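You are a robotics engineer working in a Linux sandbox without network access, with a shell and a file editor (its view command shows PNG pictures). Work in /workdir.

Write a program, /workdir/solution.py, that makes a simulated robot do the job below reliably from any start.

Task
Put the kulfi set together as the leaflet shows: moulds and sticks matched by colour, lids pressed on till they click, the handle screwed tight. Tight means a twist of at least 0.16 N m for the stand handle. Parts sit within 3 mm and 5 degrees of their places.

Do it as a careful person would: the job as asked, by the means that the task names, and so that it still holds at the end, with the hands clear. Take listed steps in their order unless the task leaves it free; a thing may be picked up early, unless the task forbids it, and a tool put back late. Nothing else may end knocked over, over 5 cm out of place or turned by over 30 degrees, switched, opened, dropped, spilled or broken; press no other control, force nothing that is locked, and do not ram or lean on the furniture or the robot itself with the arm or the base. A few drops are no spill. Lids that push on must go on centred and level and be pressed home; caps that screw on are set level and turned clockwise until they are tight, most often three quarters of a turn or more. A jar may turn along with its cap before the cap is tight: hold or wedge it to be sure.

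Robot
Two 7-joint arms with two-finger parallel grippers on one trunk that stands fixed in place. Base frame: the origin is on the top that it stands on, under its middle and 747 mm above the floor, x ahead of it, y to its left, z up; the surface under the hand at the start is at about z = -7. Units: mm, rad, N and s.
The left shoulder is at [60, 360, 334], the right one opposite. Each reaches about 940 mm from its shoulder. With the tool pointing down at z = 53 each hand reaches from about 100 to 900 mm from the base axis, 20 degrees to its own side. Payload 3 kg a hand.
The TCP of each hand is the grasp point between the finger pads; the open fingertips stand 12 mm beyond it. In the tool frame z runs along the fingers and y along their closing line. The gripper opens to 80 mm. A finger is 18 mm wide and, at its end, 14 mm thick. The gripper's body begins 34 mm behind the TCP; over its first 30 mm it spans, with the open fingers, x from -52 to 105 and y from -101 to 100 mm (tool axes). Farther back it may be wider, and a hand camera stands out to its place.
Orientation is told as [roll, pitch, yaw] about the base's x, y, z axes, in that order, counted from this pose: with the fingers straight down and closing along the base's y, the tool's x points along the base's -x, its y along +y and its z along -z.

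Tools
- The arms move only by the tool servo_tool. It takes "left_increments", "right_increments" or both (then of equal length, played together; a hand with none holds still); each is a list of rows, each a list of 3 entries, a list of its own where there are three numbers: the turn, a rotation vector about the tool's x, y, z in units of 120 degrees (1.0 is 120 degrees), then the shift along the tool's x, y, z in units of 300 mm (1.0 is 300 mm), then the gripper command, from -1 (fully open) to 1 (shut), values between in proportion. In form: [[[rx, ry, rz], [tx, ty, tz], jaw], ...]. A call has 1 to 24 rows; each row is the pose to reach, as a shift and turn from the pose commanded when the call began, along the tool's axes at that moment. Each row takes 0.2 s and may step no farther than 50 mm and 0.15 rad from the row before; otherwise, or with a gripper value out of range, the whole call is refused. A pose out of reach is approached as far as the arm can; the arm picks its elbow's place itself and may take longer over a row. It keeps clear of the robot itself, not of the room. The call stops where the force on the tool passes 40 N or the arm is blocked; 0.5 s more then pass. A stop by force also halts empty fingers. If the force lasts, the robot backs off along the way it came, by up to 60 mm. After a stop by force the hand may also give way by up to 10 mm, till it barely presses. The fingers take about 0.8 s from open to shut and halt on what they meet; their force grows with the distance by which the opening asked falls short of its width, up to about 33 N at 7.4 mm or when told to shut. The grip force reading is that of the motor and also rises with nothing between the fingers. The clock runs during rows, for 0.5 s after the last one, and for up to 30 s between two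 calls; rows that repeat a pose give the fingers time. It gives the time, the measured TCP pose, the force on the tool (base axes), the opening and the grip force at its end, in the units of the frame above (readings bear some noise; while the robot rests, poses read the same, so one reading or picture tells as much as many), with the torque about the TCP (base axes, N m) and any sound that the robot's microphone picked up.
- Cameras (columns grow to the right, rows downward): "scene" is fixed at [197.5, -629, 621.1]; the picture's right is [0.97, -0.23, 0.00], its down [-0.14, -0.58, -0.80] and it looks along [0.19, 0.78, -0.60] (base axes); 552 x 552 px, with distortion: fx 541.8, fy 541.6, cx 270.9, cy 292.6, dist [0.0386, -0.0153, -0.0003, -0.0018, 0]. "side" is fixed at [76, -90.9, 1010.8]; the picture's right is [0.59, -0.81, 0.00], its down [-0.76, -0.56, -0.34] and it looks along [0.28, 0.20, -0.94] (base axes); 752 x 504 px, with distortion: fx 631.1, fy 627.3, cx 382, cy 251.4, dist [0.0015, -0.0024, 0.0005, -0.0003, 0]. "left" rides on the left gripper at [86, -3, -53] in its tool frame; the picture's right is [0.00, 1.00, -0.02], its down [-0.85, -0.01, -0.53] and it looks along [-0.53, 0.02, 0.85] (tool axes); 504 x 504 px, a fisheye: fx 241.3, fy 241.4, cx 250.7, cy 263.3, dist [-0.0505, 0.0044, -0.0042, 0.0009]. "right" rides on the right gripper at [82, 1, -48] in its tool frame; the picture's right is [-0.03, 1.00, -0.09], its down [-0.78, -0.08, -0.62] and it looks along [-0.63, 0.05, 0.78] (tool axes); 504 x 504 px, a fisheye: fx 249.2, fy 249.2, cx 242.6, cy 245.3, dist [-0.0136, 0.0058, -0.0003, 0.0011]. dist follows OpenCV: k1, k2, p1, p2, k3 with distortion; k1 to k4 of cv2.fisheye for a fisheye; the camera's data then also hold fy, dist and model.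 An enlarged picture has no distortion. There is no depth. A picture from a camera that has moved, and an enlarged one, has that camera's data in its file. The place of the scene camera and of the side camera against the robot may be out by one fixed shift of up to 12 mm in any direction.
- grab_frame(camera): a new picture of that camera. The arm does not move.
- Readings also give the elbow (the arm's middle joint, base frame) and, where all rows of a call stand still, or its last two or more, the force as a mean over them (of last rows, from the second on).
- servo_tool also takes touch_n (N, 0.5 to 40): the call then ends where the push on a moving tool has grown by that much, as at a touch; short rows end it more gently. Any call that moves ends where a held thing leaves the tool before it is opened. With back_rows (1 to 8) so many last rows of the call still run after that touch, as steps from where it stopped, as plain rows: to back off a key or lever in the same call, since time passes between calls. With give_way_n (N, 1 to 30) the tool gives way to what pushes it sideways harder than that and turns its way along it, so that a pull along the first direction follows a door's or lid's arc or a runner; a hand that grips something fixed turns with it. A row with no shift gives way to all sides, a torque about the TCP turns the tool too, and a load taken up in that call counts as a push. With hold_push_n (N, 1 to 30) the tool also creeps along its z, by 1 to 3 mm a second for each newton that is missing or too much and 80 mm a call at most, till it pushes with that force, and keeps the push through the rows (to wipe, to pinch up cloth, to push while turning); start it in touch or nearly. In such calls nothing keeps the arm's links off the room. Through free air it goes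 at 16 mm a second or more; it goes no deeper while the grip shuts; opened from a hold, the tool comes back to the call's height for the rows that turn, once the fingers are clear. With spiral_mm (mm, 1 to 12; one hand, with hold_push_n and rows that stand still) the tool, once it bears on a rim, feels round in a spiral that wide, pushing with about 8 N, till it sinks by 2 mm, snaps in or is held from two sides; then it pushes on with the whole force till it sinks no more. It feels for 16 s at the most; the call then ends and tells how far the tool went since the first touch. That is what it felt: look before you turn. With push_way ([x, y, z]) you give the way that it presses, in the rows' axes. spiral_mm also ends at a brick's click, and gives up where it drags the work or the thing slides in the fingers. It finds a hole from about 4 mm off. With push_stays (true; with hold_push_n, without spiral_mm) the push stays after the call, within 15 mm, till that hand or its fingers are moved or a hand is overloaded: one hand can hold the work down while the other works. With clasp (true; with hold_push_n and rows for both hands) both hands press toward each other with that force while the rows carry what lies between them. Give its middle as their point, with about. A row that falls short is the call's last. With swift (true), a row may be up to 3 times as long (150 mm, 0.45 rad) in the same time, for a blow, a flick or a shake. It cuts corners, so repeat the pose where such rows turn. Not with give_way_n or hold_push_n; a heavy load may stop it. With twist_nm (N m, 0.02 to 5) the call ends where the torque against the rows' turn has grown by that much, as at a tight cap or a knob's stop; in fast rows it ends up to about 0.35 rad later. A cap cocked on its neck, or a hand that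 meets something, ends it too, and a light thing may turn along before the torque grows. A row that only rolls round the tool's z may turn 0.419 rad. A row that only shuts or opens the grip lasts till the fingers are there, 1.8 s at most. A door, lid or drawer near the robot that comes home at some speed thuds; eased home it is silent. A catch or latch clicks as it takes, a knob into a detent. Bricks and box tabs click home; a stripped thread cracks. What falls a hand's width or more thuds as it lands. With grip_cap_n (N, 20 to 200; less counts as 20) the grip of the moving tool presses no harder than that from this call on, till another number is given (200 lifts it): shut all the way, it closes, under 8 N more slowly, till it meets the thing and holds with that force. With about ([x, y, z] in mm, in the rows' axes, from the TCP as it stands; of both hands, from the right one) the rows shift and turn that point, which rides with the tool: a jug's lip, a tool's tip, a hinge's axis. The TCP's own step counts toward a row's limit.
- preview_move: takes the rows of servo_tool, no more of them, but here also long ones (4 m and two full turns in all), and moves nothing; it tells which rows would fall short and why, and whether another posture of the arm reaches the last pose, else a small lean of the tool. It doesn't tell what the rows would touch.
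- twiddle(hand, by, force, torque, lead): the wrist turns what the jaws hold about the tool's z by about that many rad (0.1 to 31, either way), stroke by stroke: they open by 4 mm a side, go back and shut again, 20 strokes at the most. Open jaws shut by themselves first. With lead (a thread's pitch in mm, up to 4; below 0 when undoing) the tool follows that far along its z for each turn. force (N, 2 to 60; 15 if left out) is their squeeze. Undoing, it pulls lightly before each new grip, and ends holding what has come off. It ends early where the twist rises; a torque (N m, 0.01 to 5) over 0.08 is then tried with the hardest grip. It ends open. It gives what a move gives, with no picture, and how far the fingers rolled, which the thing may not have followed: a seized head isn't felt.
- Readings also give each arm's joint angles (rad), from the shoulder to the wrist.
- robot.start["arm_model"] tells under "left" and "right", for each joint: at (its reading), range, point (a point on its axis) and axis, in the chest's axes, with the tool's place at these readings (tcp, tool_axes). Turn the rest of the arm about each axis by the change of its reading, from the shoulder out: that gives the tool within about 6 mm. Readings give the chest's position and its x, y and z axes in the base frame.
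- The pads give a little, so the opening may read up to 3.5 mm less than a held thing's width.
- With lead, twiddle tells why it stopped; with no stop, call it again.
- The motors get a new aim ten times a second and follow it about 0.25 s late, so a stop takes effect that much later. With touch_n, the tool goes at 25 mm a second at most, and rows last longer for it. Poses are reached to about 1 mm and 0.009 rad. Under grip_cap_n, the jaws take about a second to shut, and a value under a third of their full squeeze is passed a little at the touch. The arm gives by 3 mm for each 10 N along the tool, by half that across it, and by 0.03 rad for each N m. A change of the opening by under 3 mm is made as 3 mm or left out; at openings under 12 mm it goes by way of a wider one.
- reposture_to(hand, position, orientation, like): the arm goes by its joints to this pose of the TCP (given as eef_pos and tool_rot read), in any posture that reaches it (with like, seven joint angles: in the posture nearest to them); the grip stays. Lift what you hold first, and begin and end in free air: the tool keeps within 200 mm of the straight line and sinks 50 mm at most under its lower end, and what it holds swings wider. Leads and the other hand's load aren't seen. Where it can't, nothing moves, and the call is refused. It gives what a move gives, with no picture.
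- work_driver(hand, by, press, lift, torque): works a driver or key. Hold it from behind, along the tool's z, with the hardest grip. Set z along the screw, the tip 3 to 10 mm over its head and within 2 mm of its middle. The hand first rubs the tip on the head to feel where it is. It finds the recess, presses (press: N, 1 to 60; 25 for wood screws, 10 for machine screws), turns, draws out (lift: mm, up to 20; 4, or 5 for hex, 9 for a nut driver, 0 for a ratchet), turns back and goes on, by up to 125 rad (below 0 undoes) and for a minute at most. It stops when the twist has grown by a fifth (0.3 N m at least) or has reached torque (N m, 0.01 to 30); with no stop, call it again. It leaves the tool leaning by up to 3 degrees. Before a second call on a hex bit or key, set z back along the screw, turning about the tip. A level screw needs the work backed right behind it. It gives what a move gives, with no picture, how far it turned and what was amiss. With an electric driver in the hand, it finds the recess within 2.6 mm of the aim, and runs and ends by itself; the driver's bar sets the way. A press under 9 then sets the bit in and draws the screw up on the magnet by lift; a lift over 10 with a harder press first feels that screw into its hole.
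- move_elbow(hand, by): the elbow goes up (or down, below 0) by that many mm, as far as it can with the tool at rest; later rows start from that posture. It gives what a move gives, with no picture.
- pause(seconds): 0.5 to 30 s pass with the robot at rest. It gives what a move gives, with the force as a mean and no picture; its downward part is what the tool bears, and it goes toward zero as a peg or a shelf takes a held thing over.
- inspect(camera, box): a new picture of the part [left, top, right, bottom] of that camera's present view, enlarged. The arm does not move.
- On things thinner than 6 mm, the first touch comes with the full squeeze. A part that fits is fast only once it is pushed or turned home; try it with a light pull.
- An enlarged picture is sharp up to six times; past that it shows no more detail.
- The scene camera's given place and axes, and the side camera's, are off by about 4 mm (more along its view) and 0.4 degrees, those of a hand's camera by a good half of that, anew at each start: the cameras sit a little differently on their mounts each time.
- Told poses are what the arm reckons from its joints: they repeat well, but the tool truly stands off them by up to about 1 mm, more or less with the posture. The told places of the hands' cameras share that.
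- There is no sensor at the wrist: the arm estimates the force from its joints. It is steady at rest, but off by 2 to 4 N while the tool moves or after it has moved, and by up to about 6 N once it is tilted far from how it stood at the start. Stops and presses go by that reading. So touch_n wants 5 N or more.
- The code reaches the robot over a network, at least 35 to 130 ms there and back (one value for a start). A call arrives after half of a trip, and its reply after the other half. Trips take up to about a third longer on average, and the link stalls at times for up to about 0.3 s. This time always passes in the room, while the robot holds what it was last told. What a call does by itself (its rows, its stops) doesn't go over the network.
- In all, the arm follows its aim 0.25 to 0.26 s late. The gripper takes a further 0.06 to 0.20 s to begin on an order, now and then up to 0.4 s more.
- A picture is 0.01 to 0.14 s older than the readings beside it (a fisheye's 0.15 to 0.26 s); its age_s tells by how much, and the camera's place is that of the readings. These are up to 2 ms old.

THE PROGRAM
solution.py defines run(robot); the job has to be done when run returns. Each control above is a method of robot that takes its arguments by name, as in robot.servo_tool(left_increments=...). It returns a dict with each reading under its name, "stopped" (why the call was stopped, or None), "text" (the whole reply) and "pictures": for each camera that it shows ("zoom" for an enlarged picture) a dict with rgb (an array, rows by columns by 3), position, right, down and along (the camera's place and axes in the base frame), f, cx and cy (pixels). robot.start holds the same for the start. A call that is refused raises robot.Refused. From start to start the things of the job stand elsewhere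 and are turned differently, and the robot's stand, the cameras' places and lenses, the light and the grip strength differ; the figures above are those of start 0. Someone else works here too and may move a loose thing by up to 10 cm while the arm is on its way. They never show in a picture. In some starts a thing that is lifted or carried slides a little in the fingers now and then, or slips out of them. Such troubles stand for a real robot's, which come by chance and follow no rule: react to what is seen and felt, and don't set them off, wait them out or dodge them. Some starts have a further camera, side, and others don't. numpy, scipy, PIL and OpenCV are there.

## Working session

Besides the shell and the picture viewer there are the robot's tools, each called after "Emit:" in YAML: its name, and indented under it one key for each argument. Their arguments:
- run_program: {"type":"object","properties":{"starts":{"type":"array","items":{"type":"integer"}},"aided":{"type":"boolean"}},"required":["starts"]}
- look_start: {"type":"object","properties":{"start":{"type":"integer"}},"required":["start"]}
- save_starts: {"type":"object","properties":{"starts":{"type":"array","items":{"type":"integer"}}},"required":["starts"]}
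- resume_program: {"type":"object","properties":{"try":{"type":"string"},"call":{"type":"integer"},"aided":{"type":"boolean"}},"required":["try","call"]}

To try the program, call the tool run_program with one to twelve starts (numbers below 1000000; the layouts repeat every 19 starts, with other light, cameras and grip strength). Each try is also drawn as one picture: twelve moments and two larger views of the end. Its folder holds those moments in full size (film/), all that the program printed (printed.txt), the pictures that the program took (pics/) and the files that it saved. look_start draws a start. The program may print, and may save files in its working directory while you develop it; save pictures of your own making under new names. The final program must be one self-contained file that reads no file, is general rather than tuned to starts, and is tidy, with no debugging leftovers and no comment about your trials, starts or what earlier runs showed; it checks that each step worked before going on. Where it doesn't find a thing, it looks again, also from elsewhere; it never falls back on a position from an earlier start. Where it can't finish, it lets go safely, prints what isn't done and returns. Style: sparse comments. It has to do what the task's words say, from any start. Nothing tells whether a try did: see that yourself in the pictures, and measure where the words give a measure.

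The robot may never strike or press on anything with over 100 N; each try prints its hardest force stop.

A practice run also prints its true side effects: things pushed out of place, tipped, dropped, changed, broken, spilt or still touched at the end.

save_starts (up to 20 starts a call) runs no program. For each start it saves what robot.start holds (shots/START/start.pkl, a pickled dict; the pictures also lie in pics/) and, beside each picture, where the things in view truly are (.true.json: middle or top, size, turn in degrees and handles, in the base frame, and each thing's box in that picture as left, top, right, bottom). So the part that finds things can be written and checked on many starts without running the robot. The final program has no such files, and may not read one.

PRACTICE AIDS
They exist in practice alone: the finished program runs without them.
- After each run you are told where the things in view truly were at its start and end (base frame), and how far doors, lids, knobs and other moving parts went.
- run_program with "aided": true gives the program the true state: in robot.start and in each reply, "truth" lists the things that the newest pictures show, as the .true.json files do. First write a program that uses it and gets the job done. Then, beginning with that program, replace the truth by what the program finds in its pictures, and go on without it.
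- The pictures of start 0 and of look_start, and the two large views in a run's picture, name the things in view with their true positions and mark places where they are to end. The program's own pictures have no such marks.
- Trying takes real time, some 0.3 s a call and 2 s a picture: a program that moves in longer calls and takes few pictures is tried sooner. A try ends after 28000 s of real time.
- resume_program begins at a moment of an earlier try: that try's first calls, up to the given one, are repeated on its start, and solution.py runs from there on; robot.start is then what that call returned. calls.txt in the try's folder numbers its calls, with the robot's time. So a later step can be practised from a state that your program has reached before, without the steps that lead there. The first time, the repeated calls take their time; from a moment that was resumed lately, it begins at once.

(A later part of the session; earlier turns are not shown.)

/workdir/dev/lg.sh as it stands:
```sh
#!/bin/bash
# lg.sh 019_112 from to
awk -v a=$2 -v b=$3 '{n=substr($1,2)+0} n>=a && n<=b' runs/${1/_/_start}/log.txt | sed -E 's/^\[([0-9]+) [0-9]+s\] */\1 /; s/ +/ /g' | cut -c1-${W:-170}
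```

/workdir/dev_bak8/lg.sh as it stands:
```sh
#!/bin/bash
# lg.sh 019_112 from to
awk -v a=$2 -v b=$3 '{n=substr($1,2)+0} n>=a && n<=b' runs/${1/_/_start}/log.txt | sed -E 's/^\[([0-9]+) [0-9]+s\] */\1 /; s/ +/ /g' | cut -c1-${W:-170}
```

```bash
cd /workdir; free -m; cat /sys/fs/cgroup/memory.max /sys/fs/cgroup/memory.events /sys/fs/cgroup/memory.peak 2>/dev/null; dmesg 2>/dev/null | tail; for r in runs/026_*; do stat -c '%y %n' $r/pics $r/film; done; du -sh runs; df -h /workdir; ls -la runs/026_start150/*.pkl; cat dev/z_debug.py
```

```text
               total        used        free      shared  buff/cache   available
Mem:            3984         375        3611          13         244        3609
Swap:              0           0           0
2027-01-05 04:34:01.288932949 +0000 runs/026_start148/pics
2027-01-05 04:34:47.876934914 +0000 runs/026_start148/film
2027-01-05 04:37:46.416942444 +0000 runs/026_start149/pics
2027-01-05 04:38:44.060944876 +0000 runs/026_start149/film
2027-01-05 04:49:12.578123375 +0000 runs/026_start150/pics
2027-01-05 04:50:27.512974546 +0000 runs/026_start150/film
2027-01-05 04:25:01.084910164 +0000 runs/026_start151/pics
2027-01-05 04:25:46.540912081 +0000 runs/026_start151/film
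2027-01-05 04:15:41.912886579 +0000 runs/026_start152/pics
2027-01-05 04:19:09.824895348 +0000 runs/026_start152/film
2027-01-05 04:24:10.412908026 +0000 runs/026_start153/pics
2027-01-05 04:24:50.972909737 +0000 runs/026_start153/film
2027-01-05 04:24:01.772907662 +0000 runs/026_start154/pics
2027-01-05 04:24:44.072909446 +0000 runs/026_start154/film
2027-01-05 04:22:16.688903230 +0000 runs/026_start155/pics
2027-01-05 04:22:57.372904946 +0000 runs/026_start155/film
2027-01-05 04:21:24.280901019 +0000 runs/026_start156/pics
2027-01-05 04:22:04.156902701 +0000 runs/026_start156/film
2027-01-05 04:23:29.440906298 +0000 runs/026_start157/pics
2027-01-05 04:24:11.932908091 +0000 runs/026_start157/film
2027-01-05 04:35:02.396935526 +0000 runs/026_start158/pics
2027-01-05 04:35:54.184937710 +0000 runs/026_start158/film
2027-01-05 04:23:58.130293628 +0000 runs/026_start159/pics
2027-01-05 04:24:45.884909523 +0000 runs/026_start159/film
7.0G	runs
Filesystem      Size  Used Avail Use% Mounted on
/dev/vda        252G  8.5G   73G  11% /
-rw-r--r-- 1 agent agent 1117708 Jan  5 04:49 runs/026_start150/rec.pkl


# ---------------------------------------------------------------- debug wrappers (never in the final file)
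import pickle, time, traceback
np.set_printoptions(suppress=True, precision=1, linewidth=200)
_D = dict(n=0, t=0.0, log=[], rec=[], job=None, truth=None)
def _log(*a): _D['log'].append(f"[{_D['n']} {_D['t']:.0f}s] " + ' '.join(str(x) for x in a))
def _plain(o):
    if isinstance(o, Body): return ('B', o.kind, o.colour, o.scale, o.foot, o.axis)
    if isinstance(o, Stand): return ('S', o.foot, o.axes, o.scale, o.colours, set(o.fitted))
    if isinstance(o, View): return ('V', o._n, o._pic, o.position, o.axes, o.tool, o.opening, o._grey)
    if isinstance(o, (list, tuple)): return [_plain(x) for x in o]
    return o
class _Spy:
    def __init__(s, r): s._r = r; s.start = r.start; s.Refused = r.Refused
    def __getattr__(s, name):
        f = getattr(s._r, name)
        def call(**kw):
            if _D.get('drop') and name == 'servo_tool': _drop(kw)
            r = f(**kw); _D['n'] += 1; _D['t'] = r.get('time', _D['t'])
            if r.get('truth'): _D['truth'] = r['truth']
            heard = [l for l in r['text'].split('\n') if 'heard' in l or 'rolled' in l or 'out of reach' in l]
            if 'out of reach' in r['text'] or name == 'reposture_to': heard += [r[k + '_joint angles'] for k in ('left', 'right')] + [r[k + '_eef_pos'] for k in ('left', 'right')]
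            st = r.get('stopped')
            st = st and 'as much as was asked' not in st and st.split('; the commanded')[0]
            if heard or st: _log('  !!', name, st or '', heard)
            return r
        return call
_RNG = np.random.default_rng()
def _drop(kw):
    arm, left = _D['drop']; rows = kw.get(arm.side + '_increments')
    if rows is None: return
    if not arm.held: _D['drop'] = None
    elif left < len(rows):
        for row in rows[left:]: row[2] = 1 - (arm.width + 6) / 40
        _D['drop'] = None; _log('DROP', arm.held, arm.place)
    else: _D['drop'] = arm, left - len(rows)
_vi = View.__init__
def _view_init(s, picture, position, axes, tool, opening, grey):
    _vi(s, picture, position, axes, tool, opening, grey); s._n = _D['n']; s._grey = grey
    s._pic = {k: v for k, v in picture.items() if k != 'rgb'}
View.__init__ = _view_init
def _true(b):
    T = [t for t in _D['truth'] or [] if t['name'].endswith(b.kind if isinstance(b, Body) else 'stand')]
    if not T: return ''
    t = min(T, key=lambda t: np.linalg.norm(np.array(t['centre']) - b.centre)); d = b.centre - t['centre']
    return f" err{d if isinstance(b, Body) else d[:2]} tt{t['tilt']}" if np.linalg.norm(d[:2]) < 20 else ''
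_fit = fit_outline
def fit_outline(view, thing, moves, blockers=(), pivot=None):
    out, q = _fit(view, thing, moves, blockers, pivot)
    who = [f.name for f in traceback.extract_stack()[:-1] if f.name[0] != '<' and f.name != 'fit_held'][-1]
    if who in ('refined', 'search_held'): return out, q
    view = view[0]
    _D['rec'].append(('fit', who, _plain([view, thing, moves, blockers, pivot, out, q]), _D['truth']))
    ex = f"tilt{np.degrees(np.linalg.norm(swing(thing.axis, out.axis))):.1f}/{np.degrees(np.arccos(min(1,out.axis[2]))):.1f}" if isinstance(out, Body) else f"yaw{np.degrees(out.yaw - thing.yaw):.1f}"
    if who != 'calibrate' and who != 'spot_stand': _log('  fit', who, thing if isinstance(thing, Body) else 'stand', f"q{q:.2f} d{out.centre - thing.centre} {ex}{_true(out)}")
    return out, q
def _wrap(cls, name, before=None, after=None):
    f = getattr(cls, name)
    def g(s, *a, **k):
        if before: before(s, *a, **k)
        t0 = time.process_time(); r = f(s, *a, **k); _D['cpu'] = time.process_time() - t0
        if after: after(s, r, *a, **k)
        return r
    setattr(cls, name, g)
_wrap(Arm, 'feel', after=lambda s, r, place, force=8, gentle=0: (r or gentle) and _log('  feel', force, 'touch' if r else 'free', 'left over', s.measured[0] - place, 'F', np.array(s.reply[s.side + '_contact_force'])))
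_wrap(Arm, 'set_jaws', after=lambda s, r, o: o == 0 and _log('  width', s.width, 'q', np.round(s.joints, 2).tolist()))
_wrap(Job, 'choose', after=lambda s, p, kind: _log('PLAN' + ' REMOVE' * isinstance(p, Removal) + ' RELOCATE' * isinstance(p, Relocation) + ' DRAG' * isinstance(p, Drag), p.part, p.part.foot, f'az{p.part.axis[2]:.2f}', p.arm.side, f"SHOVE{p.stroke}" if isinstance(p, (Shove, Drag, Relocation)) else f"lean{np.degrees(p.grip.lean):.0f} w{p.grip.width:.1f}", f"cost{p.cost:.1f}/{p.start.cost:.1f} cpu{_D['cpu']:.0f}"))
_wrap(Job, 'fit_in', before=lambda s, arm, ring: _log(' SEAT', arm.held, ring, 'q', np.round(arm.joints, 2).tolist()))
_wrap(Job, 'set_down', before=lambda s, arm, spot: _log(' STAGE', arm.held, spot.foot, 'q', np.round(arm.joints, 2).tolist()))
_wrap(Job, 'calibrate', after=lambda s, r: _log('CALIB', s.stand.foot, f"dia{178 * s.stand.scale:.1f} yaw{np.degrees(s.stand.yaw):.1f}", *[np.r_[a.eye_error[:3], 1000 * a.eye_error[3:]] for a in s.arms]))
def _surveyed(s, r):
    _D['rec'].append(('survey', '', _plain([s.views, s.stand, s.loose, dict(s.wanted()), s.middle]), _D['truth']))
    _log('SURVEY', len(s.views), 'views', len(s.loose), 'of', sum(s.wanted().values()), f"cpu{_D['cpu']:.0f} stand", s.stand.foot, '|', ' '.join(f"{p.colour[0]}{p.kind[0]}{'~' if p in s.unsure else ''}{p.centre[0]:.0f},{p.centre[1]:.0f}" for p in s.loose))
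_wrap(Job, 'survey', after=_surveyed)
_wrap(Job, 'book', after=lambda s, r, p: _log('  BOOK', p, 'loose' if p in s.loose else 'home', p.foot - s.stand.seat(p.kind, s.stand.ring_at(p)).foot, f'tilt{np.degrees(p.tilt):.1f}', _true(p)))
def _refined(s, r, o):
    _D['rec'].append(('refined', '', _plain([s.views, s.model, s.blockers, o, r]), _D['truth']))
    _log('  refined', s.model, len(s.views), *[f'{b[0]:.2f}({a[0]:.2f}){b[1].centre.round()}t{np.degrees(b[1].tilt):.0f}' for a, b in sorted(zip(o, r), key=lambda x: -x[1][0])[:3]])
_wrap(PartSearch, 'refined', after=_refined)
def _fetched(s, r, plan):
    k = plan.part.kind
    if plan.arm.held and plan.part.upright and _D.get('n' + k, 0) < _DROP.get('most', 3) and _RNG.random() < _DROP.get(k, 0):
        _D['n' + k] = _D.get('n' + k, 0) + 1 + 2 * (k == 'handle'); _D['drop'] = plan.arm, int(_RNG.integers(*_DROP.get('rows', (0, 32))))
_wrap(Job, 'fetch', after=_fetched)
_DROP = dict(_ODDS)
_adj = adjust
def adjust(stand, sightings):
    _D['rec'].append(('adjust', '', _plain([stand, sightings]), _D['truth'])); return _adj(stand, sightings)
def _trouble_init(s, m): Exception.__init__(s, m); _log('TROUBLE', m)
Trouble.__init__ = _trouble_init
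Job.MOST_TROUBLES = _MOST
_run = run
_STATE = None
_STOP = None
if _STOP: ORDER = ORDER; _choose = Job.choose
def _stop_choose(s, kind):
    if kind == _STOP: raise KeyboardInterrupt
    return _choose(s, kind)
if _STOP: Job.choose = _stop_choose
def _unplain(o):
    if o[0] == 'B': return Body(*o[1:])
    s = Stand(o[1], 0, o[3], o[4]); s.axes = o[2]; s.fitted = o[5]; return s
if _STATE:
    def _run(robot):
        import base64
        st = pickle.loads(base64.b64decode(_STATE)); J = Job(robot)
        J.stand = _unplain(st['stand']); J.loose = [_unplain(b) for b in st['loose']]; J.sockets = [_unplain(b) for b in st['sockets']]
        J.mark_out(); J.middle, J.far, J.views, J.secured = st['middle'], st['far'], [None], set(J.stand.fitted)
        for a, e in zip(J.arms, st['eyes']): a.eye_error = e
        J.find_stand = J.mark_out = J.calibrate = lambda: None
        J.run()
_print = print
def print(*a):
    if not str(a[0]).startswith('Looking again'): _print(*a)
def run(robot):
    robot = _Spy(robot)
    if len(robot.start.get('pictures', ())) < 3:
        robot.start = {**robot.start, **robot.pause(seconds=1), 'pictures': {k: robot.grab_frame(camera=k)['pictures'][k] for k in ('left', 'right')}}
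    try: _run(robot)
    except KeyboardInterrupt: print('stopped early as asked')
    except Exception: _log(traceback.format_exc()); print(traceback.format_exc()[-700:])
    finally:
        open('log.txt', 'w').write('\n'.join(_D['log']) + '\n'); pickle.dump(_D['rec'], open('rec.pkl', 'wb'))
        print('calls', _D['n'], 'time', _D['t'])
```

```bash
cd /workdir; sed -n 276,402p dev/e_job.py
```

```text
    def free_spots(self, part):
        """Flat places, the roomiest and handiest first, where the part can be set down."""
        _, y, z = self.middle
        grid = ground_grid(((150, self.far), (y - 420, y + 420)), 2, z)
        spots = grid[roughness(self.views, grid, part.radii[0] + 13) < 0.035]
        spots = spots[(spots[:, 0] > 190) & (spots[:, 0] < self.far - 40) & (np.abs(spots[:, 1] - y) < 380)]
        room = np.min([np.linalg.norm(spots[:, None, :2] - body.hull()[:, :2], axis=2).min(1) - 50 * (not body.upright)
                       for body in self.bodies() if body is not part], axis=0)
        room[np.linalg.norm((spots - self.stand.foot)[:, :2], axis=1) < self.stand.radius] = 0
        merit = np.where(room > part.radius + 8, np.minimum(room, 100) + np.minimum(spots[:, 0], 250) / 2, -np.inf)
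        for arm in self.arms:
            merit += np.interp(np.linalg.norm((spots - arm.chain.shoulder)[:, :2], axis=1),
                               [180, 340, 680, 800], [-150, 0, 0, -30])
        chosen = []
        while len(chosen) < 16 and np.isfinite(merit).any():
            chosen.append(spots[merit.argmax()] + UP * TRAY_FLOOR / 2)
            apart = np.linalg.norm(spots - chosen[-1], axis=1)
            merit -= np.where(apart < 45, np.inf, np.maximum(200 - apart, 0) / 5)
        return chosen

    def goal_sets(self, planner, part):
        """Ever wider choices of where to bring the part: its seats, places to stand it, places to lay it."""
        seats = (self.stand.seat(part.kind, ring) for ring in self.stand.ready(part.kind))
        goals = {seat: 0.0 for seat in seats if seat.colour == part.colour
                 and not any(other.covers(seat) for other in self.loose if other is not part)}
        yield goals
        spots = feet = self.free_spots(part)
        if part.kind == "stick":
            feet = [socket.foot for socket in self.sockets if not any(map(part.at(socket.foot).resembles, self.loose))]
        goals = planner.extended(goals, [part.at(foot) for foot in feet])
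        yield goals
        bearings = [] if part.kind == "lid" else np.radians(np.arange(0, 360, 45))
        yield planner.extended(goals, [part.laid(spot, bearing) for spot in spots[:6] for bearing in bearings])

    def best_transfer(self, planner, parts):
        """The easiest transfer of one of the parts, by way of stopovers where no arm can do it in one go."""
        choices = {part: self.goal_sets(planner, part) for part in parts if planner.pick_ups(part)}
        for good_enough in (7, 18, np.inf):
            best = min((planner.transfer(part, next(goals)) for part, goals in choices.items()),
                       key=COST, default=NO_TRANSFER)
            if best.cost < good_enough:
                break
        return best

    def best_shove(self, planner, part):
        """The shove or drag after which the part is easiest to take, or else nearest to a roomy place."""
        later = self.planner(without=[part])
        *_, goals = self.goal_sets(later, part)
        spots, best = self.free_spots(part)[:6], NO_TRANSFER
        for shove in sorted([*planner.shoves(part), *planner.drags(part)], key=COST):
            if shove.cost + 5 >= best.cost:
                break
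            front = part.centre + unit(shove.stroke) * ((part.hull() - part.centre) @ unit(shove.stroke)).max()
            track = np.linspace(front, front + shove.stroke, int(np.linalg.norm(shove.stroke) / 2))[4:-4] * [1, 1, 0]
            rim = roughness(self.views, track[:, None] + [self.middle[2] * UP] * 3, 1).max() > 0.06
            remoteness = min((np.linalg.norm(shove.part.centre - spot) for spot in spots), default=0)
            cost = shove.cost + 40 * rim + min(later.transfer(shove.part, goals).cost, 30 + remoteness / 5)
            if cost < best.cost:
                best = shove._replace(cost=cost)
        return best

    def best_removal(self, planner, part):
        """The easiest pick-up among the fewest neighbours that have to go for the fingers to get at the part."""
        near = sorted((other for other in self.loose if other is not part),
                      key=lambda other: np.linalg.norm(other.hull()[:, None] - part.hull(), axis=2).min())
        for count in range(1, 5):
            later = self.planner(without=near[:count])
            if (any(plan.cost < 6 for plan in later.pick_ups(part))
                    or any(plan.start.cost < 2.5 for plan in later.drags(part))):
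                plan = min((plan for other in near[:count] for plan in planner.pick_ups(other)),
                           key=COST, default=NO_TRANSFER)
                effort = sum(7 if other.kind == "stick" else 3 for other in near[:count])
                return Removal(plan.cost + 22 + effort, *plan[1:])
        return NO_TRANSFER

    def elbow_room(self, places):
        return np.min([np.linalg.norm((places - arm.chain.shoulder)[..., :2], axis=-1) for arm in self.arms], axis=0)

    def stand_shifts(self):
        """Straight ways, each well apart from the others, along which the stand can go to a free place."""
        foot, radius = self.stand.foot, self.stand.radius
        relief = Relief(self.middle, self.far, self.ledges, self.loose + self.sockets)
        free = cv2.circle(1 - self.ledges.astype(np.uint8), np.rint(foot[:2] - relief.CORNER)[::-1].astype(int).tolist(),
                          int(radius + 20), 1, -1)
        free[relief.layer(0, 0).reshape(free.shape) > foot[2]] = 0
        room = cv2.distanceTransform(free, cv2.DIST_L2, 5).ravel()
        shifts = ground_grid([(-130, 131)] * 2, 5, 0).reshape(-1, 3)
        along = room[relief.cells(np.linspace(foot, foot + shifts, 14))]
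        handy = self.elbow_room(foot + shifts)
        astray = np.linalg.norm(foot + shifts - self.middle, axis=1)
        merit = np.minimum(handy, 330) / 3 + np.minimum(along[-1] - radius, 30) - np.clip(astray, 20, 60)
        merit[(along.min(0) < min(radius + 3, along[0, 0] - 1)) | (along[-1] < radius + 5) | (handy < self.CRAMPED + 10)
              | (foot[0] + shifts[:, 0] + radius > self.far - 25)] = 0
        chosen = [0 * UP]
        while True:
            merit[np.linalg.norm(shifts - chosen[-1], axis=1) < 40] = 0
            if len(chosen) > 4 or not merit.any():
                return chosen[1:]
            chosen.append(shifts[merit.argmax()])

    def best_relocation(self, planner, parts):
        """The move of the stand after which one of the parts is easiest to bring home."""
        best = NO_TRANSFER
        for shift in self.stand_shifts():
            plan = planner.relocation("post" if self.stand.vacant("handle") else "handle", shift)
            if plan.cost < best.cost:
                later = copy.copy(self)
                later.stand = self.stand.moved(shift, 0 * UP, self.stand.foot)
                cost = plan.cost + 15 + later.best_transfer(later.planner(), parts).cost
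                best = min(best, plan._replace(cost=cost), key=COST)
        return best

    def choose(self, kind):
        """What to do next. Fallen parts come first, because the stand is more in the way the fuller it is."""
        planner = self.planner()
        parts = [part for part in self.loose if part.kind == kind]
        if not parts:
            raise Trouble(f"no further {kind} is to be seen")
        if self.elbow_room(self.stand.foot) < self.CRAMPED:
            best = self.best_relocation(planner, parts)
            if best.cost < 45:
                return best
        best = self.best_transfer(planner, [part for part in parts if not part.upright])
        if best.cost > 24 or best.start.cost > 6:
            best = min(best, self.best_transfer(planner, [part for part in parts if part.upright]), key=COST)
        if best.cost > 24:
            best = min(best, self.best_relocation(planner, parts), *(self.best_shove(planner, part) for part in parts),
```

```bash
cd /workdir; cat dev/d_plan.py
```

```text
# `foot` is the part's foot in the tool frame, `lean` the angle about the tool's y from its -z to the part's axis.
# A final grip can bring the part home; the others only serve to set it down elsewhere.
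# With `lands`, the fingertips feel for what is under them before they close.
Grip = namedtuple("Grip", "foot lean width final lands")
Approach = namedtuple("Approach", "cost place axes")
Transfer = namedtuple("Transfer", "cost arm grip part start")
Removal = namedtuple("Removal", Transfer._fields)
Shove = namedtuple("Shove", "cost arm stroke part start")
Drag = namedtuple("Drag", Shove._fields)
Relocation = namedtuple("Relocation", Shove._fields)
NO_TRANSFER = Transfer(np.inf, None, None, None, None)
COST = itemgetter(0)
GRASP_PLAY, RELEASE_PLAY = 7.0, 3.0
# Heights and radii at which a part can be taken, the usual one first.
GRIP_SITES = {"handle": [(77.8, 16.6), (45, 6.7), (8, 10.6)], "mould": [(75.2, 21.25), (42, 18.2), (10, 15.2)],
              "lid": [(5.2, 24.05), (-1, 24.05)], "stick": [(96, 6.5), (60, 2.9), (25, 2.9)], "post": [(66, 7.8)]}


def side_grip(part, site, lean, slant=0.0):
    """The grip across one of the part's sites. Close over the floor, the part is held nearer to the fingertips."""
    level, radius = part.scale * np.array(GRIP_SITES[part.kind][site])
    corner = np.array([-PAD_HALF_WIDTH * np.clip(slant / 0.4, -1, 1), 0, FINGERTIP - PAD_MIDDLE])
    drop = PAD_HALF_WIDTH * abs(np.sin(slant)) + corner[2] * np.cos(slant)
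    room = (part.foot + level * part.axis)[2] - part.hull()[:, 2].min() - 0.8
    contact = PAD_MIDDLE * UP + max(1 - room / drop, 0) * corner
    final = site == 0 and {"handle": lean == 0, "lid": False}.get(part.kind, abs(lean) < 1.8)
    return Grip(tuple(np.round(contact - level * UP @ tool_axes(0, lean), 2)), lean, 2 * radius, final, room < drop)


def grips(part):
    """The ways to take the part from above as it stands or lies."""
    found = []
    if part.kind == "lid" and part.tilt < 0.7:
        found.append(Grip((0, 0, FINGERTIP + 11.8 * part.scale + 0.5), 0.0, 14.4 * part.scale, True, True))
    if part.upright:
        return found + [side_grip(part, 0, slant, slant) for slant in np.radians(np.arange(-48, 49, 12))]
    return found + [side_grip(part, site, slant + tilt, slant) for site in range(len(GRIP_SITES[part.kind]))
                    for slant in np.radians(np.arange(-48, 49, 12 if site else 6)) for tilt in (-part.tilt, part.tilt)]


def grip_poses(part, grip, spins):
    """Tool poses for the grip, spun about the part's axis. At no spin the closing line is level."""
    spins = spins + np.arctan2(part.axis[1], part.axis[0])
    axes = turn(swing(UP, part.axis)) @ turn(np.outer(spins, UP)) @ tool_axes(0, grip.lean)
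    return part.foot - axes @ grip.foot, axes


def easier_pose(arm, part, spin):
    """The pose for the arm's grip at this spin or half a turn on, whichever turns its wrist less."""
    places, axes = grip_poses(part, arm.grip, spin + np.array([0, np.pi]))
    row = np.abs(arm.chain.inverse(places, axes)[0][:, 6] - arm.chain.neutral[6]).argmin()
    return places[row], axes[row]


class Relief:
    """Height maps, in 1 mm cells, of the things on the table.

    The work area lies round `middle`. The leaflet begins at x = `far`, or behind `free_to` if that is farther.
    `ledges` marks the cells in which an edge shows on the table, such as a tray's rim.
    """

    CORNER, SHAPE = np.array([0, -1000]), (800, 2000)
    MARGINS = (0.5, 1.8, 3, 5, 8, 13)
    PENALTIES = np.array([np.inf, 8, 4.5, 2.5, 1.2, 0.4, 0])
    HALF_WIDTH, CEILING, WRIST = 590, 345, 78
    ROBOT = np.array([(60, 360, 115), (60, -360, 115), (0, 0, 85), (-1000, 0, 980)])

    def __init__(self, middle, far, ledges, bodies, free_to=0.0):
        self.middle, self.far, self.ledges, self.bodies, self.free_to = middle, far, ledges, bodies, free_to
        self.layers = {}

    def layer(self, beside, above):
        """The heights with a margin beside and above all things, which are drawn slice by slice."""
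        if (beside, above) not in self.layers:
            slices = []
            for body in self.bodies:
                levels = np.union1d(body.levels, np.arange(0, body.height, 4))
                sine, bearing = np.hypot(*body.axis[:2]), np.degrees(np.arctan2(*body.axis[:2]))
                for level, radius in zip(levels, np.interp(levels, body.levels, body.radii)):
                    x, y, z = body.foot + level * body.axis - np.r_[self.CORNER, 0]
                    size = round(radius * abs(body.axis[2]) + 2 * sine + beside), round(radius + beside)
                    slices.append((z + radius * sine + above, (round(y), round(x)), size, bearing))
            heights = np.full(self.SHAPE, self.middle[2] - 3, np.float32)
            for top, centre, size, bearing in sorted(slices):
                cv2.ellipse(heights, centre, size, bearing, 0, 360, float(top), -1)
            self.layers[beside, above] = heights.ravel()
        return self.layers[beside, above]

    def cells(self, points):
        x, y = np.moveaxis(np.rint(points[..., :2] - self.CORNER).astype(int), -1, 0)
        return np.ravel_multi_index((x, y), self.SHAPE, mode="clip")

    def overreach(self, points):
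        """How far the points lie beyond the work area, which is deeper on either side of the leaflet."""
        deeper = np.interp(np.abs(points[..., 1] - self.middle[1]), [260, 310], [0, 100])
        return points[..., 0] - np.maximum(self.far + deeper, self.free_to)

    def backdrop(self, points):
        """A slope that lies over the leaflet, which leans back behind the stand."""
        return self.middle[2] + np.clip(self.overreach(points) / 0.4, 0, 260)

    def admits(self, points):
        """Whether each set of points keeps off the robot's columns and the sides of the work area."""
        clear = [(np.hypot(points[..., 0] - x, points[..., 1] - y) > radius).all(-1) for x, y, radius in self.ROBOT]
        return np.all(clear, axis=0) & (np.abs(points[..., 1] - self.middle[1]).max(-1) < self.HALF_WIDTH)

    def headroom(self, points):
        """How far each set of points has to rise to pass well over everything near it."""
        needed = np.maximum(self.layer(100, 15)[self.cells(points)], self.backdrop(points) + 15)
        return (needed - points[..., 2]).max(-1)

    def wrist_room(self, balls):
        """The height by which each set of the wrist's balls is clear."""
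        below = np.maximum(self.layer(self.WRIST - 10, 0)[self.cells(balls)], self.backdrop(balls + 40 * X) + 10)
        return (balls[..., 2] - self.WRIST - below).min(-1)

    def penalty(self, fingers, rest):
        """The cost of the hand's nearness to things, for each of several poses."""
        points = np.concatenate([fingers, rest], axis=1)
        cells, heights = self.cells(points), points[..., 2]
        kept = sum((self.layer(margin, margin)[cells] < heights).all(1) for margin in self.MARGINS)
        over_slope = np.where(self.overreach(points) > -20, heights - self.backdrop(points), np.inf).min(1)
        inside = (over_slope > -3) & (rest[..., 2].min(1) > self.middle[2] + 18) & self.admits(rest)
        on_ledge = (self.ledges.ravel()[cells] & (heights < self.middle[2] + TRAY_RIM)).sum(1)
        cost = self.PENALTIES[kept] + np.clip(1 - over_slope / 80, 0, 1) + np.minimum(on_ledge, 6)
        return np.where(inside, cost, np.inf)


class Planner:
    """Chooses arms, grips and tool poses for one state of the table.

    Goals map poses of a part to the cost of going on from there, which is 0 for a seat.
    Failures are pairs of arm and approach, with no arm where something was in the fingers' way.
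    """

    def __init__(self, arms, relief, failures):
        self.arms, self.relief, self.bodies, self.failures = arms, relief, relief.bodies, failures
        self.approaches = {}

    def free_arms(self):
        return [arm for arm in self.arms if not arm.held]

    @lru_cache(maxsize=2)
    def relief_round(self, part):
        """The relief without the part and what it sits on."""
        others = [body for body in self.bodies if body is not part and
                  (body.kind == "plate" or not part.upright or np.linalg.norm((body.centre - part.centre)[:2]) > 8)]
        relief = Relief(self.relief.middle, self.relief.far, self.relief.ledges, others, part.hull()[:, 0].max() - 8)
        if len(others) == len(self.bodies):
            relief.layers = self.relief.layers
        return relief

    def rate(self, arm, places, axes, opening, relief, cost):
        """Adds to the poses' costs for nearness to things, to the arm's limits and to poses that failed."""
        cost = cost + np.arccos(-axes[:, 2, 2].clip(-1, 1))
        rows = np.flatnonzero(cost < np.inf)
        cost[rows] += relief.penalty(*(places[rows, None] + points @ axes[rows].swapaxes(1, 2)
                                       for points in arm.surface(opening)))
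        rows = np.flatnonzero(cost < np.inf)
        if len(rows):
            lifts = np.array([0, 70, 170])[:, None, None] * UP
            joints, ease = arm.reach((places[rows] + lifts).reshape(-1, 3), np.tile(axes[rows], (len(lifts), 1, 1)))
            joints, ease = joints[:len(rows)], ease.reshape(len(lifts), -1).min(0)
            balls = arm.chain.wrist_points(joints)
            aside = relief.HALF_WIDTH - 50 - np.abs(balls[..., 1] - relief.middle[1]).max(1)
            ease = np.min([ease, relief.wrist_room(balls) / 15, aside / 20], axis=0)
            cost[rows] += np.where(ease > 0, 1.5 * (1 - ease) ** 2 + 0.15 * np.abs(joints[:, 6]), np.inf)
        for culprit, failed in self.failures:
            alike = np.exp(-((axes - failed.axes) ** 2).sum((1, 2)))
            apart = np.linalg.norm(places - failed.place, axis=1)
            cost += (culprit is arm) * (apart < 25) * (1 + 4 * alike)
            cost += (culprit is None) * (apart < 15) * 7 * (axes[:, :, 1] @ failed.axes[:, 1]) ** 4
        return cost

    def weigh(self, arm, part, grip, relief):
        places, axes = grip_poses(part, grip, np.radians(np.arange(0, 360, 7.5)))
        roll = np.abs(axes[:, 2, 1])
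        opening = grip.width + (GRASP_PLAY if part in self.bodies else RELEASE_PLAY)
        fits = not part.contains(places[0] + arm.surface(opening)[1] @ axes[0].T, 2).any()
        cost = np.where(fits & (roll < (0.15 if grip.lands else 0.3)) & (axes[:, 2, 2] < 0.3), 4 * roll, np.inf)
        cost = self.rate(arm, places, axes, opening, relief, cost)
        return Approach(cost.min(), places[cost.argmin()], axes[cost.argmin()])

    def options(self, part, pairs):
        """The best approach to the part for each pair of arm and grip."""
        relief = self.relief_round(part)
        for arm, grip in pairs:
            if (arm, part, grip) not in self.approaches:
                self.approaches[arm, part, grip] = self.weigh(arm, part, grip, relief)
        return [self.approaches[arm, part, grip] for arm, grip in pairs]

    def transfer(self, part, goals):
        """The cheapest way to bring the part to one of the goals."""
        best = NO_TRANSFER
        if part.kind == "lid" and part.axis[2] < -0.2:
            return next((plan for plan in self.pick_ups(part) if np.cos(plan.grip.lean) < -0.85), best)
        pairs = [(arm, grip) for arm in self.arms for grip in grips(part)
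                 if (grip.final or any(goals.values())) and not (arm.held and part in self.bodies)]
        starts = dict(zip(pairs, self.options(part, pairs)))
        for goal in sorted(goals, key=goals.get):
            fitting = [pair for pair in pairs
                       if (pair[1].final or goals[goal]) and starts[pair].cost + goals[goal] < best.cost]
            for pair, end in zip(fitting, self.options(goal, fitting) if fitting else []):
                if starts[pair].cost + end.cost + goals[goal] < best.cost:
                    best = Transfer(starts[pair].cost + end.cost + goals[goal], *pair, part, starts[pair])
        return best

    def pick_ups(self, part):
        """The possible ways to take the part, the easiest first."""
        pairs = list(product(self.free_arms(), grips(part)))
        plans = [Transfer(start.cost, *pair, part, start) for pair, start in zip(pairs, self.options(part, pairs))]
        return sorted((plan for plan in plans if plan.cost < np.inf), key=COST)

    def stroke(self, arm, part, places, axes, strokes, cost):
        """The easiest of several strokes with shut fingers, as its start and its shift."""
        relief = self.relief_round(part)
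        for progress in (0.5, 1):
            cost = self.rate(arm, places + progress * strokes, axes, 0, relief, cost)
        row = cost.argmin()
        return Approach(cost[row] / 3, places[row], axes[row]), np.broadcast_to(strokes, places.shape)[row]

    def slides(self, part):
        """The free ways for the part along the table, as (way, length, the part at the end)."""
        bodies, bearing = self.relief_round(part).bodies, np.arctan2(part.axis[1], part.axis[0])
        for way, length in product(heading(bearing + np.arange(16) * np.pi / 8), (30, 60, 90)):
            stages = [part.at(part.foot + shift * way, part.axis) for shift in range(15, length + 1, 15)]
            if not any(stage.overlaps(body) and not (stage is stages[0] and part.overlaps(body))
                       for stage, body in product(stages, bodies)):
                yield way, length, stages[-1].flat() if part.kind == "lid" else stages[-1]

    def shoves(self, part):
        """Ways to push the part from behind with shut fingers. Each tells where the part should end up."""
        yaw, pitch, gap = (v.ravel() for v in np.meshgrid(np.radians(np.arange(0, 360, 15)),
                                                          [-0.55, -0.3, 0, 0.2, 0.4], [0, 10, 20]))
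        axes = np.array([tool_axes(*angles) for angles in zip(yaw, pitch)])
        share = 0.2 if part.upright else 0.5 if part.kind in ("mould", "lid") else 0.8
        for (way, length, moved), arm in product(self.slides(part), self.free_arms()):
            behind = part.foot + share * part.height * part.axis - np.outer(np.arange(0, 140, 2), way)
            back = behind[np.flatnonzero(part.contains(behind, 15)).max(initial=10)]
            places = back - 4 * UP - np.outer(gap, way) - FINGERTIP * axes[:, :, 2]
            cost = self.rate(arm, places, axes, 0, self.relief, gap / 10)
            start, shift = self.stroke(arm, part, places, axes, np.outer(length + 5 + gap / 2, way), cost)
            yield Shove(start.cost + 5 + length / 15, arm, shift, moved, start)

    def drags(self, part):
        """Ways to draw a lid out of a corner, with the shut fingers resting on its leading edge."""
        if part.kind != "lid":
            return
        axes = np.array([tool_axes(yaw, pitch) for yaw in np.radians(np.arange(0, 360, 15))
                         for pitch in np.arange(-0.8, 0.7, 0.1)])
        for (way, length, moved), arm in product(self.slides(part), self.free_arms()):
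            edge = part.centre + 0.8 * part.radius * unit(way - (way @ part.axis) * part.axis)
            places = edge - FINGERTIP * axes[:, :, 2]
            cost = self.rate(arm, places, axes, 0, self.relief_round(part), 0)
            start, shift = self.stroke(arm, part, places, axes, (length + 5) * way, cost)
            yield Drag(start.cost + 7 + length / 15, arm, shift, moved, start)

    def relocation(self, kind, shift):
        """The easiest way to carry the stand, without turning it, by its handle or post."""
        part = next(body for body in self.bodies if body.kind == kind)
        others = [body for body in self.bodies if np.linalg.norm((body.centre - part.centre)[:2]) > 80 * part.scale]
        reliefs = self.relief_round(part), Relief(self.relief.middle, self.relief.far, self.relief.ledges, others)
        plans = []
        for arm, grip in product(self.free_arms(), grips(part)):
            places, axes = grip_poses(part, grip, np.radians(np.arange(0, 360, 15)))
            cost = np.zeros(len(places))
            for offset, relief in zip((0, shift), reliefs):
                cost = self.rate(arm, places + offset, axes, grip.width + GRASP_PLAY, relief, cost)
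            start = Approach(cost.min(), places[cost.argmin()], axes[cost.argmin()])
            plans.append(Relocation(start.cost, arm, shift, part, start))
        return min(plans, key=COST, default=NO_TRANSFER)

    def extended(self, goals, stopovers):
        """The goals together with those stopovers from which one of them can be reached."""
        costs = {spot: 4 + self.transfer(spot, goals).cost for spot in stopovers}
        return {**goals, **{spot: cost for spot, cost in costs.items() if cost < np.inf}}

    def delivery(self, arm, goals):
        """The cheapest goal for the part that the arm holds, as (cost, goal, approach)."""
        ends = [(self.options(goal, [(arm, arm.grip)])[0], goal) for goal in goals if arm.grip.final or goals[goal]]
        return min([(end.cost + goals[goal], goal, end) for end, goal in ends] + [(np.inf, None, None)], key=COST)
```

```bash
cd /workdir; dev/lg.sh 026_150 402 445 | cut -c1-220; dev/lg.sh 026_150 631 770 | cut -c1-220
```

```text
402 fit locate white lid q0.97 d[-0.5 -0.2 -0.6] tilt0.1/0.1
402 BOOK white lid home [-0.5 -0.2 -0.6] tilt0.1 
402 PLAN white lid [355.3 85.6 -3.4] az1.00 left lean0 w14.3 cost0.5/0.0 cpu3
413 fit locate white lid q0.91 d[ 2. 1.7 -0.7] tilt0.0/0.0
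417 fit locate white lid q0.94 d[ 0. -0.1 -0.1] tilt0.0/0.0
419 feel 6 touch left over [ 0.7 -0. 3.1] F [-1.1 -0.3 -0.3]
421 width 12.9 q [0.62, 0.37, 0.07, 2.66, -0.25, 0.13, 0.4]
428 fit locate_held white lid q0.83 d[ 0.3 0.2 -0.3] tilt0.2/0.2
428 fit locate_stand stand q0.90 d[-0.1 -0.8 0. ] yaw0.1 err[ 0.2 -0.9] tt0
428 SEAT white lid 4 q [0.72, 0.3, 0.46, 2.09, -0.19, 0.79, -0.01]
432 fit locate_held white lid q0.89 d[-0. 0. 0.] tilt0.1/0.4
433 fit locate yellow mould q0.94 d[-0.2 0.3 -0.3] tilt0.0/0.0 err[ 0. -0.2 -1.4] tt0
435 feel 6 touch left over [ 0.8 -0.3 7.4] F [-2.1 -0.3 1.6]
436 !! servo_tool ['heard: snap']
436 feel 24 touch left over [ 0.8 -1.1 18. ] F [-1.3 -0.3 2.4]
440 fit locate_stand stand q0.84 d[0. 0. 0.] yaw0.2 err[ 0.3 -0.9] tt0
441 fit locate white lid q0.94 d[-0.2 0.6 -0.4] tilt0.1/0.1
441 BOOK white lid home [-0.2 0.6 -0.4] tilt0.1 
441 PLAN white lid [251.2 161. -3.4] az1.00 right lean0 w14.3 cost1.4/1.0 cpu2
631 fit locate white lid q0.96 d[ 0.3 1.5 -0.5] tilt0.1/0.1
631 BOOK white lid home [ 0.3 1.5 -0.5] tilt0.1 
631 PLAN white lid [408.7 156.2 -3.4] az1.00 left lean0 w14.3 cost8.9/8.4 cpu1
643 fit locate white lid q0.84 d[ 0.1 0.9 -0.1] tilt0.0/0.0 err[-0.1 0.1 0.2] tt0
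647 fit locate white lid q0.86 d[-0.2 -0.4 -0.5] tilt0.0/0.0 err[-0.3 -0.3 -0.4] tt0
649 feel 6 touch left over [ 0. -0.2 2.8] F [-0.3 0.4 0.7]
651 width 12.9 q [0.55, 0.36, -0.02, 2.66, 0.03, 0.12, -2.5]
654 !! servo_tool stopped in row 14 (left hand): the held thing left the tool ['heard: thud']
654 TROUBLE the white lid slipped out of the fingers
690 refined white lid 6 0.61(0.59)[ 303. -209. 5.]t0 0.59(0.61)[ 265. -204. 0.]t3 0.57(0.54)[ 280. -208. 6.]t1
690 refined white lid 6 0.73(0.90)[ 329. -111. 70.]t110 0.72(0.86)[ 317. -197. 39.]t103 0.71(0.89)[293. -55. 42.]t94
690 refined yellow stick 6 0.78(0.84)[461. 229. 51.]t1 0.76(0.49)[460. 228. 50.]t2 0.43(0.38)[468. 242. 50.]t5
690 refined yellow stick 6 0.78(0.90)[461. 229. 50.]t1 0.66(0.86)[459. 230. 91.]t173 0.66(0.71)[477. 248. 38.]t38
690 SURVEY 6 views 7 of 7 cpu35 stand [ 304.2 -119.8 -7.4] | ps461,184 ps460,270 ys459,103 gs462,144 gs461,61 ys461,229 wl~329,-111
713 refined white lid 3 0.61(0.83)[ 337. -136. 82.]t74 0.55(0.76)[ 334. -145. 74.]t97 0.54(0.70)[ 329. -152. 48.]t74
713 TROUBLE what looked like the white lid is something else
746 refined white lid 6 0.60(0.61)[ 334. -210. 3.]t2 0.58(0.56)[ 317. -210. 6.]t1 0.55(0.56)[ 268. -209. 5.]t2
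746 refined white lid 6 0.72(0.90)[287. -47. 59.]t84 0.70(0.89)[294. -54. 46.]t93 0.67(0.82)[ 337. -149. 92.]t80
746 SURVEY 6 views 7 of 7 cpu20 stand [ 304.3 -120. -7.4] | ps460,184 ps460,270 ys459,103 ys460,227 gs461,60 gs462,144 wl~287,-47
769 refined white lid 3 0.65(0.89)[296. -55. 55.]t97 0.60(0.83)[294. -71. 60.]t95 0.58(0.85)[308. -53. 80.]t36
769 BOOK white lid loose [ 25.1 21. -16.7] tilt96.8 
769 TROUBLE no lid can be reached
```

View /workdir/runs/026_start150/film.png

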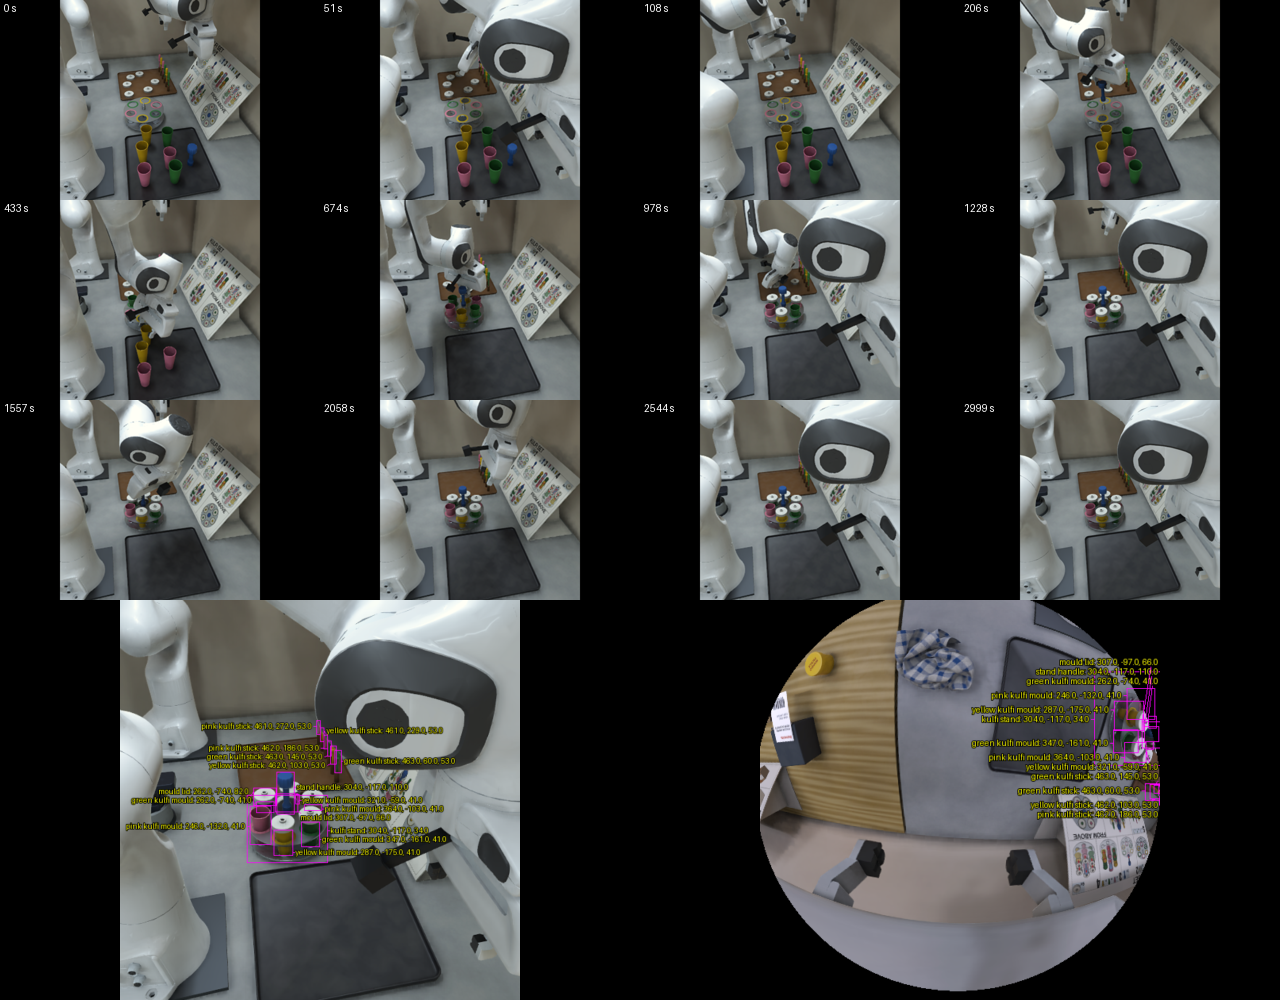

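```bash
cd /workdir; cat dev/ex.py dev/t8.py dev/rec.py; OMP_NUM_THREADS=1 python3 dev/ex.py 026_150:0
```

```text
# ex.py run:k ... the k-th examine (3 zooms) with the best fit drawn
from rec import *
ims=[]
for a in sys.argv[1:]:
    r,k=a.split(':'); run='runs/'+r.replace('_','_start')
    d=[x for x in pickle.load(open(f'{run}/rec.pkl','rb')) if x[0]=='refined' and len(x[2][0])<=3][int(k)]
    V,model,bl,o,res=build(run,d[2]); best=max(res,key=lambda x:x[0])[1]
    ims+=[overlay(v,[best],bl,a,r=1) for v in V]
cv2.imwrite('my/a.png',sheet(ims,3,400,400))
# offline planner test on the first survey of runs:  t8.py runs...
from rec import *
import time,types
np.set_printoptions(suppress=True,precision=0,linewidth=200)
def job(run,k=0):
    s=int(run.split('start')[1]); st=pickle.load(open(f'shots/{s%19}/start.pkl','rb'))
    J=Job(types.SimpleNamespace(start=st))
    d=[r for r in pickle.load(open(f'{run}/rec.pkl','rb')) if r[0]=='survey'][k]; (V,stand,loose,wanted,mid),truth=build(run,d[2]),d[3]
    for v in V: v.mask_hand()
    J.stand,J.loose,J.views,J.middle=stand,loose,V,mid; J.truth=truth; J.want=wanted
    for p in loose: J.note_socket(p)
    sp=J.spot_stand; J.travel=lambda *a:None; J.overview=lambda a:None
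    def fake(v): J.stand=stand; return True
    J.mark_out(); J.middle=mid; J.far=max(J.far,leaflet_foot(V,stand)-5)
    J.ledges=find_ledges(V,J.bodies(),zip(Relief.CORNER,Relief.CORNER+Relief.SHAPE),mid[2])
    return J
def play(J,kinds=ORDER,once=False):
    o=[]; J.bring=lambda *a:None; J.locate_held=lambda a:False; J.locate_stand=lambda *a:None
    def fi(arm,ring): J.stand.fitted.add((arm.held.kind,ring)); o.append(f'>{ring}')
    def sd(arm,spot): J.loose.append(spot); o.append(f'>{"" if spot.upright else "~"}{spot.foot[:2]}')
    J.fit_in,J.set_down=fi,sd
    try:
      for kind in kinds:
        while J.stand.vacant(kind) and len(o)<70:
            n=len(J.stand.fitted)
            p=J.choose(kind); J.loose.remove(p.part); a=p.arm; a.grip=p.grip; a.held=p.part; a.look=lambda:None
            o.append(f" {kind[0]}:{a.side[0]}{np.degrees(p.grip.lean):.0f}({p.cost:.1f})")
            try: J.deliver(a)
            finally: a.held=None
            if once and len(J.stand.fitted)>n: return ''.join(o)
    except Trouble as e: o.append(' TROUBLE '+str(e))
    return ''.join(o)
def state(a):
    """job at survey k with the following examine results applied"""
    r,k=a.split(':'); run='runs/'+r.replace('_','_start'); J0=job(run,0); J=job(run,int(k)); J.far=J0.far; J.sockets=J0.sockets
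    R=pickle.load(open(f'{run}/rec.pkl','rb')); i=[j for j,r in enumerate(R) if r[0]=='survey'][int(k)]
    for r in R[i+1:]:
        if r[0]=='survey' or (r[0]=='fit' and r[1]=='locate'): break
        if r[0]=='refined' and len(r[2][0])<=3:
            o,res=build(run,r[2][3:]); best=max(res,key=lambda x:x[0]+.05*x[1].upright)[1]
            J.loose.remove(min(J.loose,key=lambda b:np.linalg.norm(b.centre-o[0][1].centre))); J.loose.append(best)
    return J
if __name__=='__main__':
  for run in sys.argv[1:]:
    J=job(run); t0=time.time()
    st,fa=find_parts(J.views,J.want,J.stand,J.bounds(),[],None); print(run,J.middle,len(st),len(fa),'%.1fs'%(time.time()-t0)); J.loose=st+fa
    t0=time.time(); print('  ',play(J),'%.1fs'%(time.time()-t0))
# offline access to rec.pkl of debug runs
import sys,glob,pickle; sys.path.insert(0,'/workdir/dev')
import clean; from clean import *
from sheet import sheet
np.set_printoptions(suppress=True,precision=2,linewidth=200)
import json,functools
@functools.cache
def index(run):
    o={}
    for f in sorted(glob.glob(f'{run}/pics/*.json')):
        if 'true' not in f: d=json.load(open(f)); o[key(d)]=f[:-4]+'png'
    return o
def key(d): return tuple(round(float(x),3) for x in [*d['position'],d['f'],d['cx'],d.get('age_s',0)])
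def image(run,pic):
    return cv2.imread(index(run)[key(pic)])[...,::-1].copy()
def build(run,o):
    if isinstance(o,tuple) and o and o[0]=='B': return Body(*o[1:])
    if isinstance(o,tuple) and o and o[0]=='S':
        s=Stand(o[1],0,o[3],o[4]); s.axes=o[2]; s.fitted=o[5]; return s
    if isinstance(o,tuple) and o and o[0]=='V':
        pic=dict(o[2]); pic['rgb']=cv2.imdecode(pic['enc'],1) if 'enc' in pic else image(run,pic)
        v=View(pic,*o[3:]); v.n=o[1]; v.raw=pic['rgb']; return v
    if isinstance(o,list): return [build(run,x) for x in o]
    return o
def records(run,typ=None,who=None,kind=None,n=None):
    for t,w,data,truth in pickle.load(open(f'{run}/rec.pkl','rb')):
        if typ and t!=typ or who and w not in who.split(','): continue
        if kind and (data[1][1] if data[1][0]=='B' else 'stand')!=kind: continue
        if n and data[0][1] not in n: continue
        yield w,build(run,data),truth
def overlay(view,things,blockers=(),label='',k=2,r=2,cols=((0,255,0),(0,0,255),(255,255,0))):
    im=view.raw[...,::-1].astype(np.float32); im=np.clip(255*(im/max(np.percentile(im,98),60))**0.8,0,255).astype(np.uint8)
    im=cv2.resize(im,None,fx=k,fy=k,interpolation=cv2.INTER_CUBIC)
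    for i,t in enumerate(things):
        p,_,_=t.outline(view.position); p=p[view.shows(p,t.solids(),blockers)]
        for u,v in (view.project(p)+.5)*k-.5: cv2.circle(im,(int(round(u)),int(round(v))),r,cols[i%len(cols)],-1)
    im=im[::-1,::-1].copy(); cv2.putText(im,f'{view.n} {label}',(6,36),0,1.2,(0,255,255),2); return im
if __name__=='__main__':
    # rec.py run n1,n2,.. [ncols width]
    run=sys.argv[1]; ns=[int(x) for x in sys.argv[2].split(',')]; ims=[]
    for w,(v,thing,moves,bl,pivot,out,q),truth in records(run,'fit',n=ns):
        ims.append(overlay(v,[out],bl,f'{w} q{q:.2f}'))
    n,w=(int(sys.argv[3]),int(sys.argv[4])) if len(sys.argv)>3 else (3,520)
    cv2.imwrite('my/a.png',sheet(ims,min(n,len(ims)),w,w))
```

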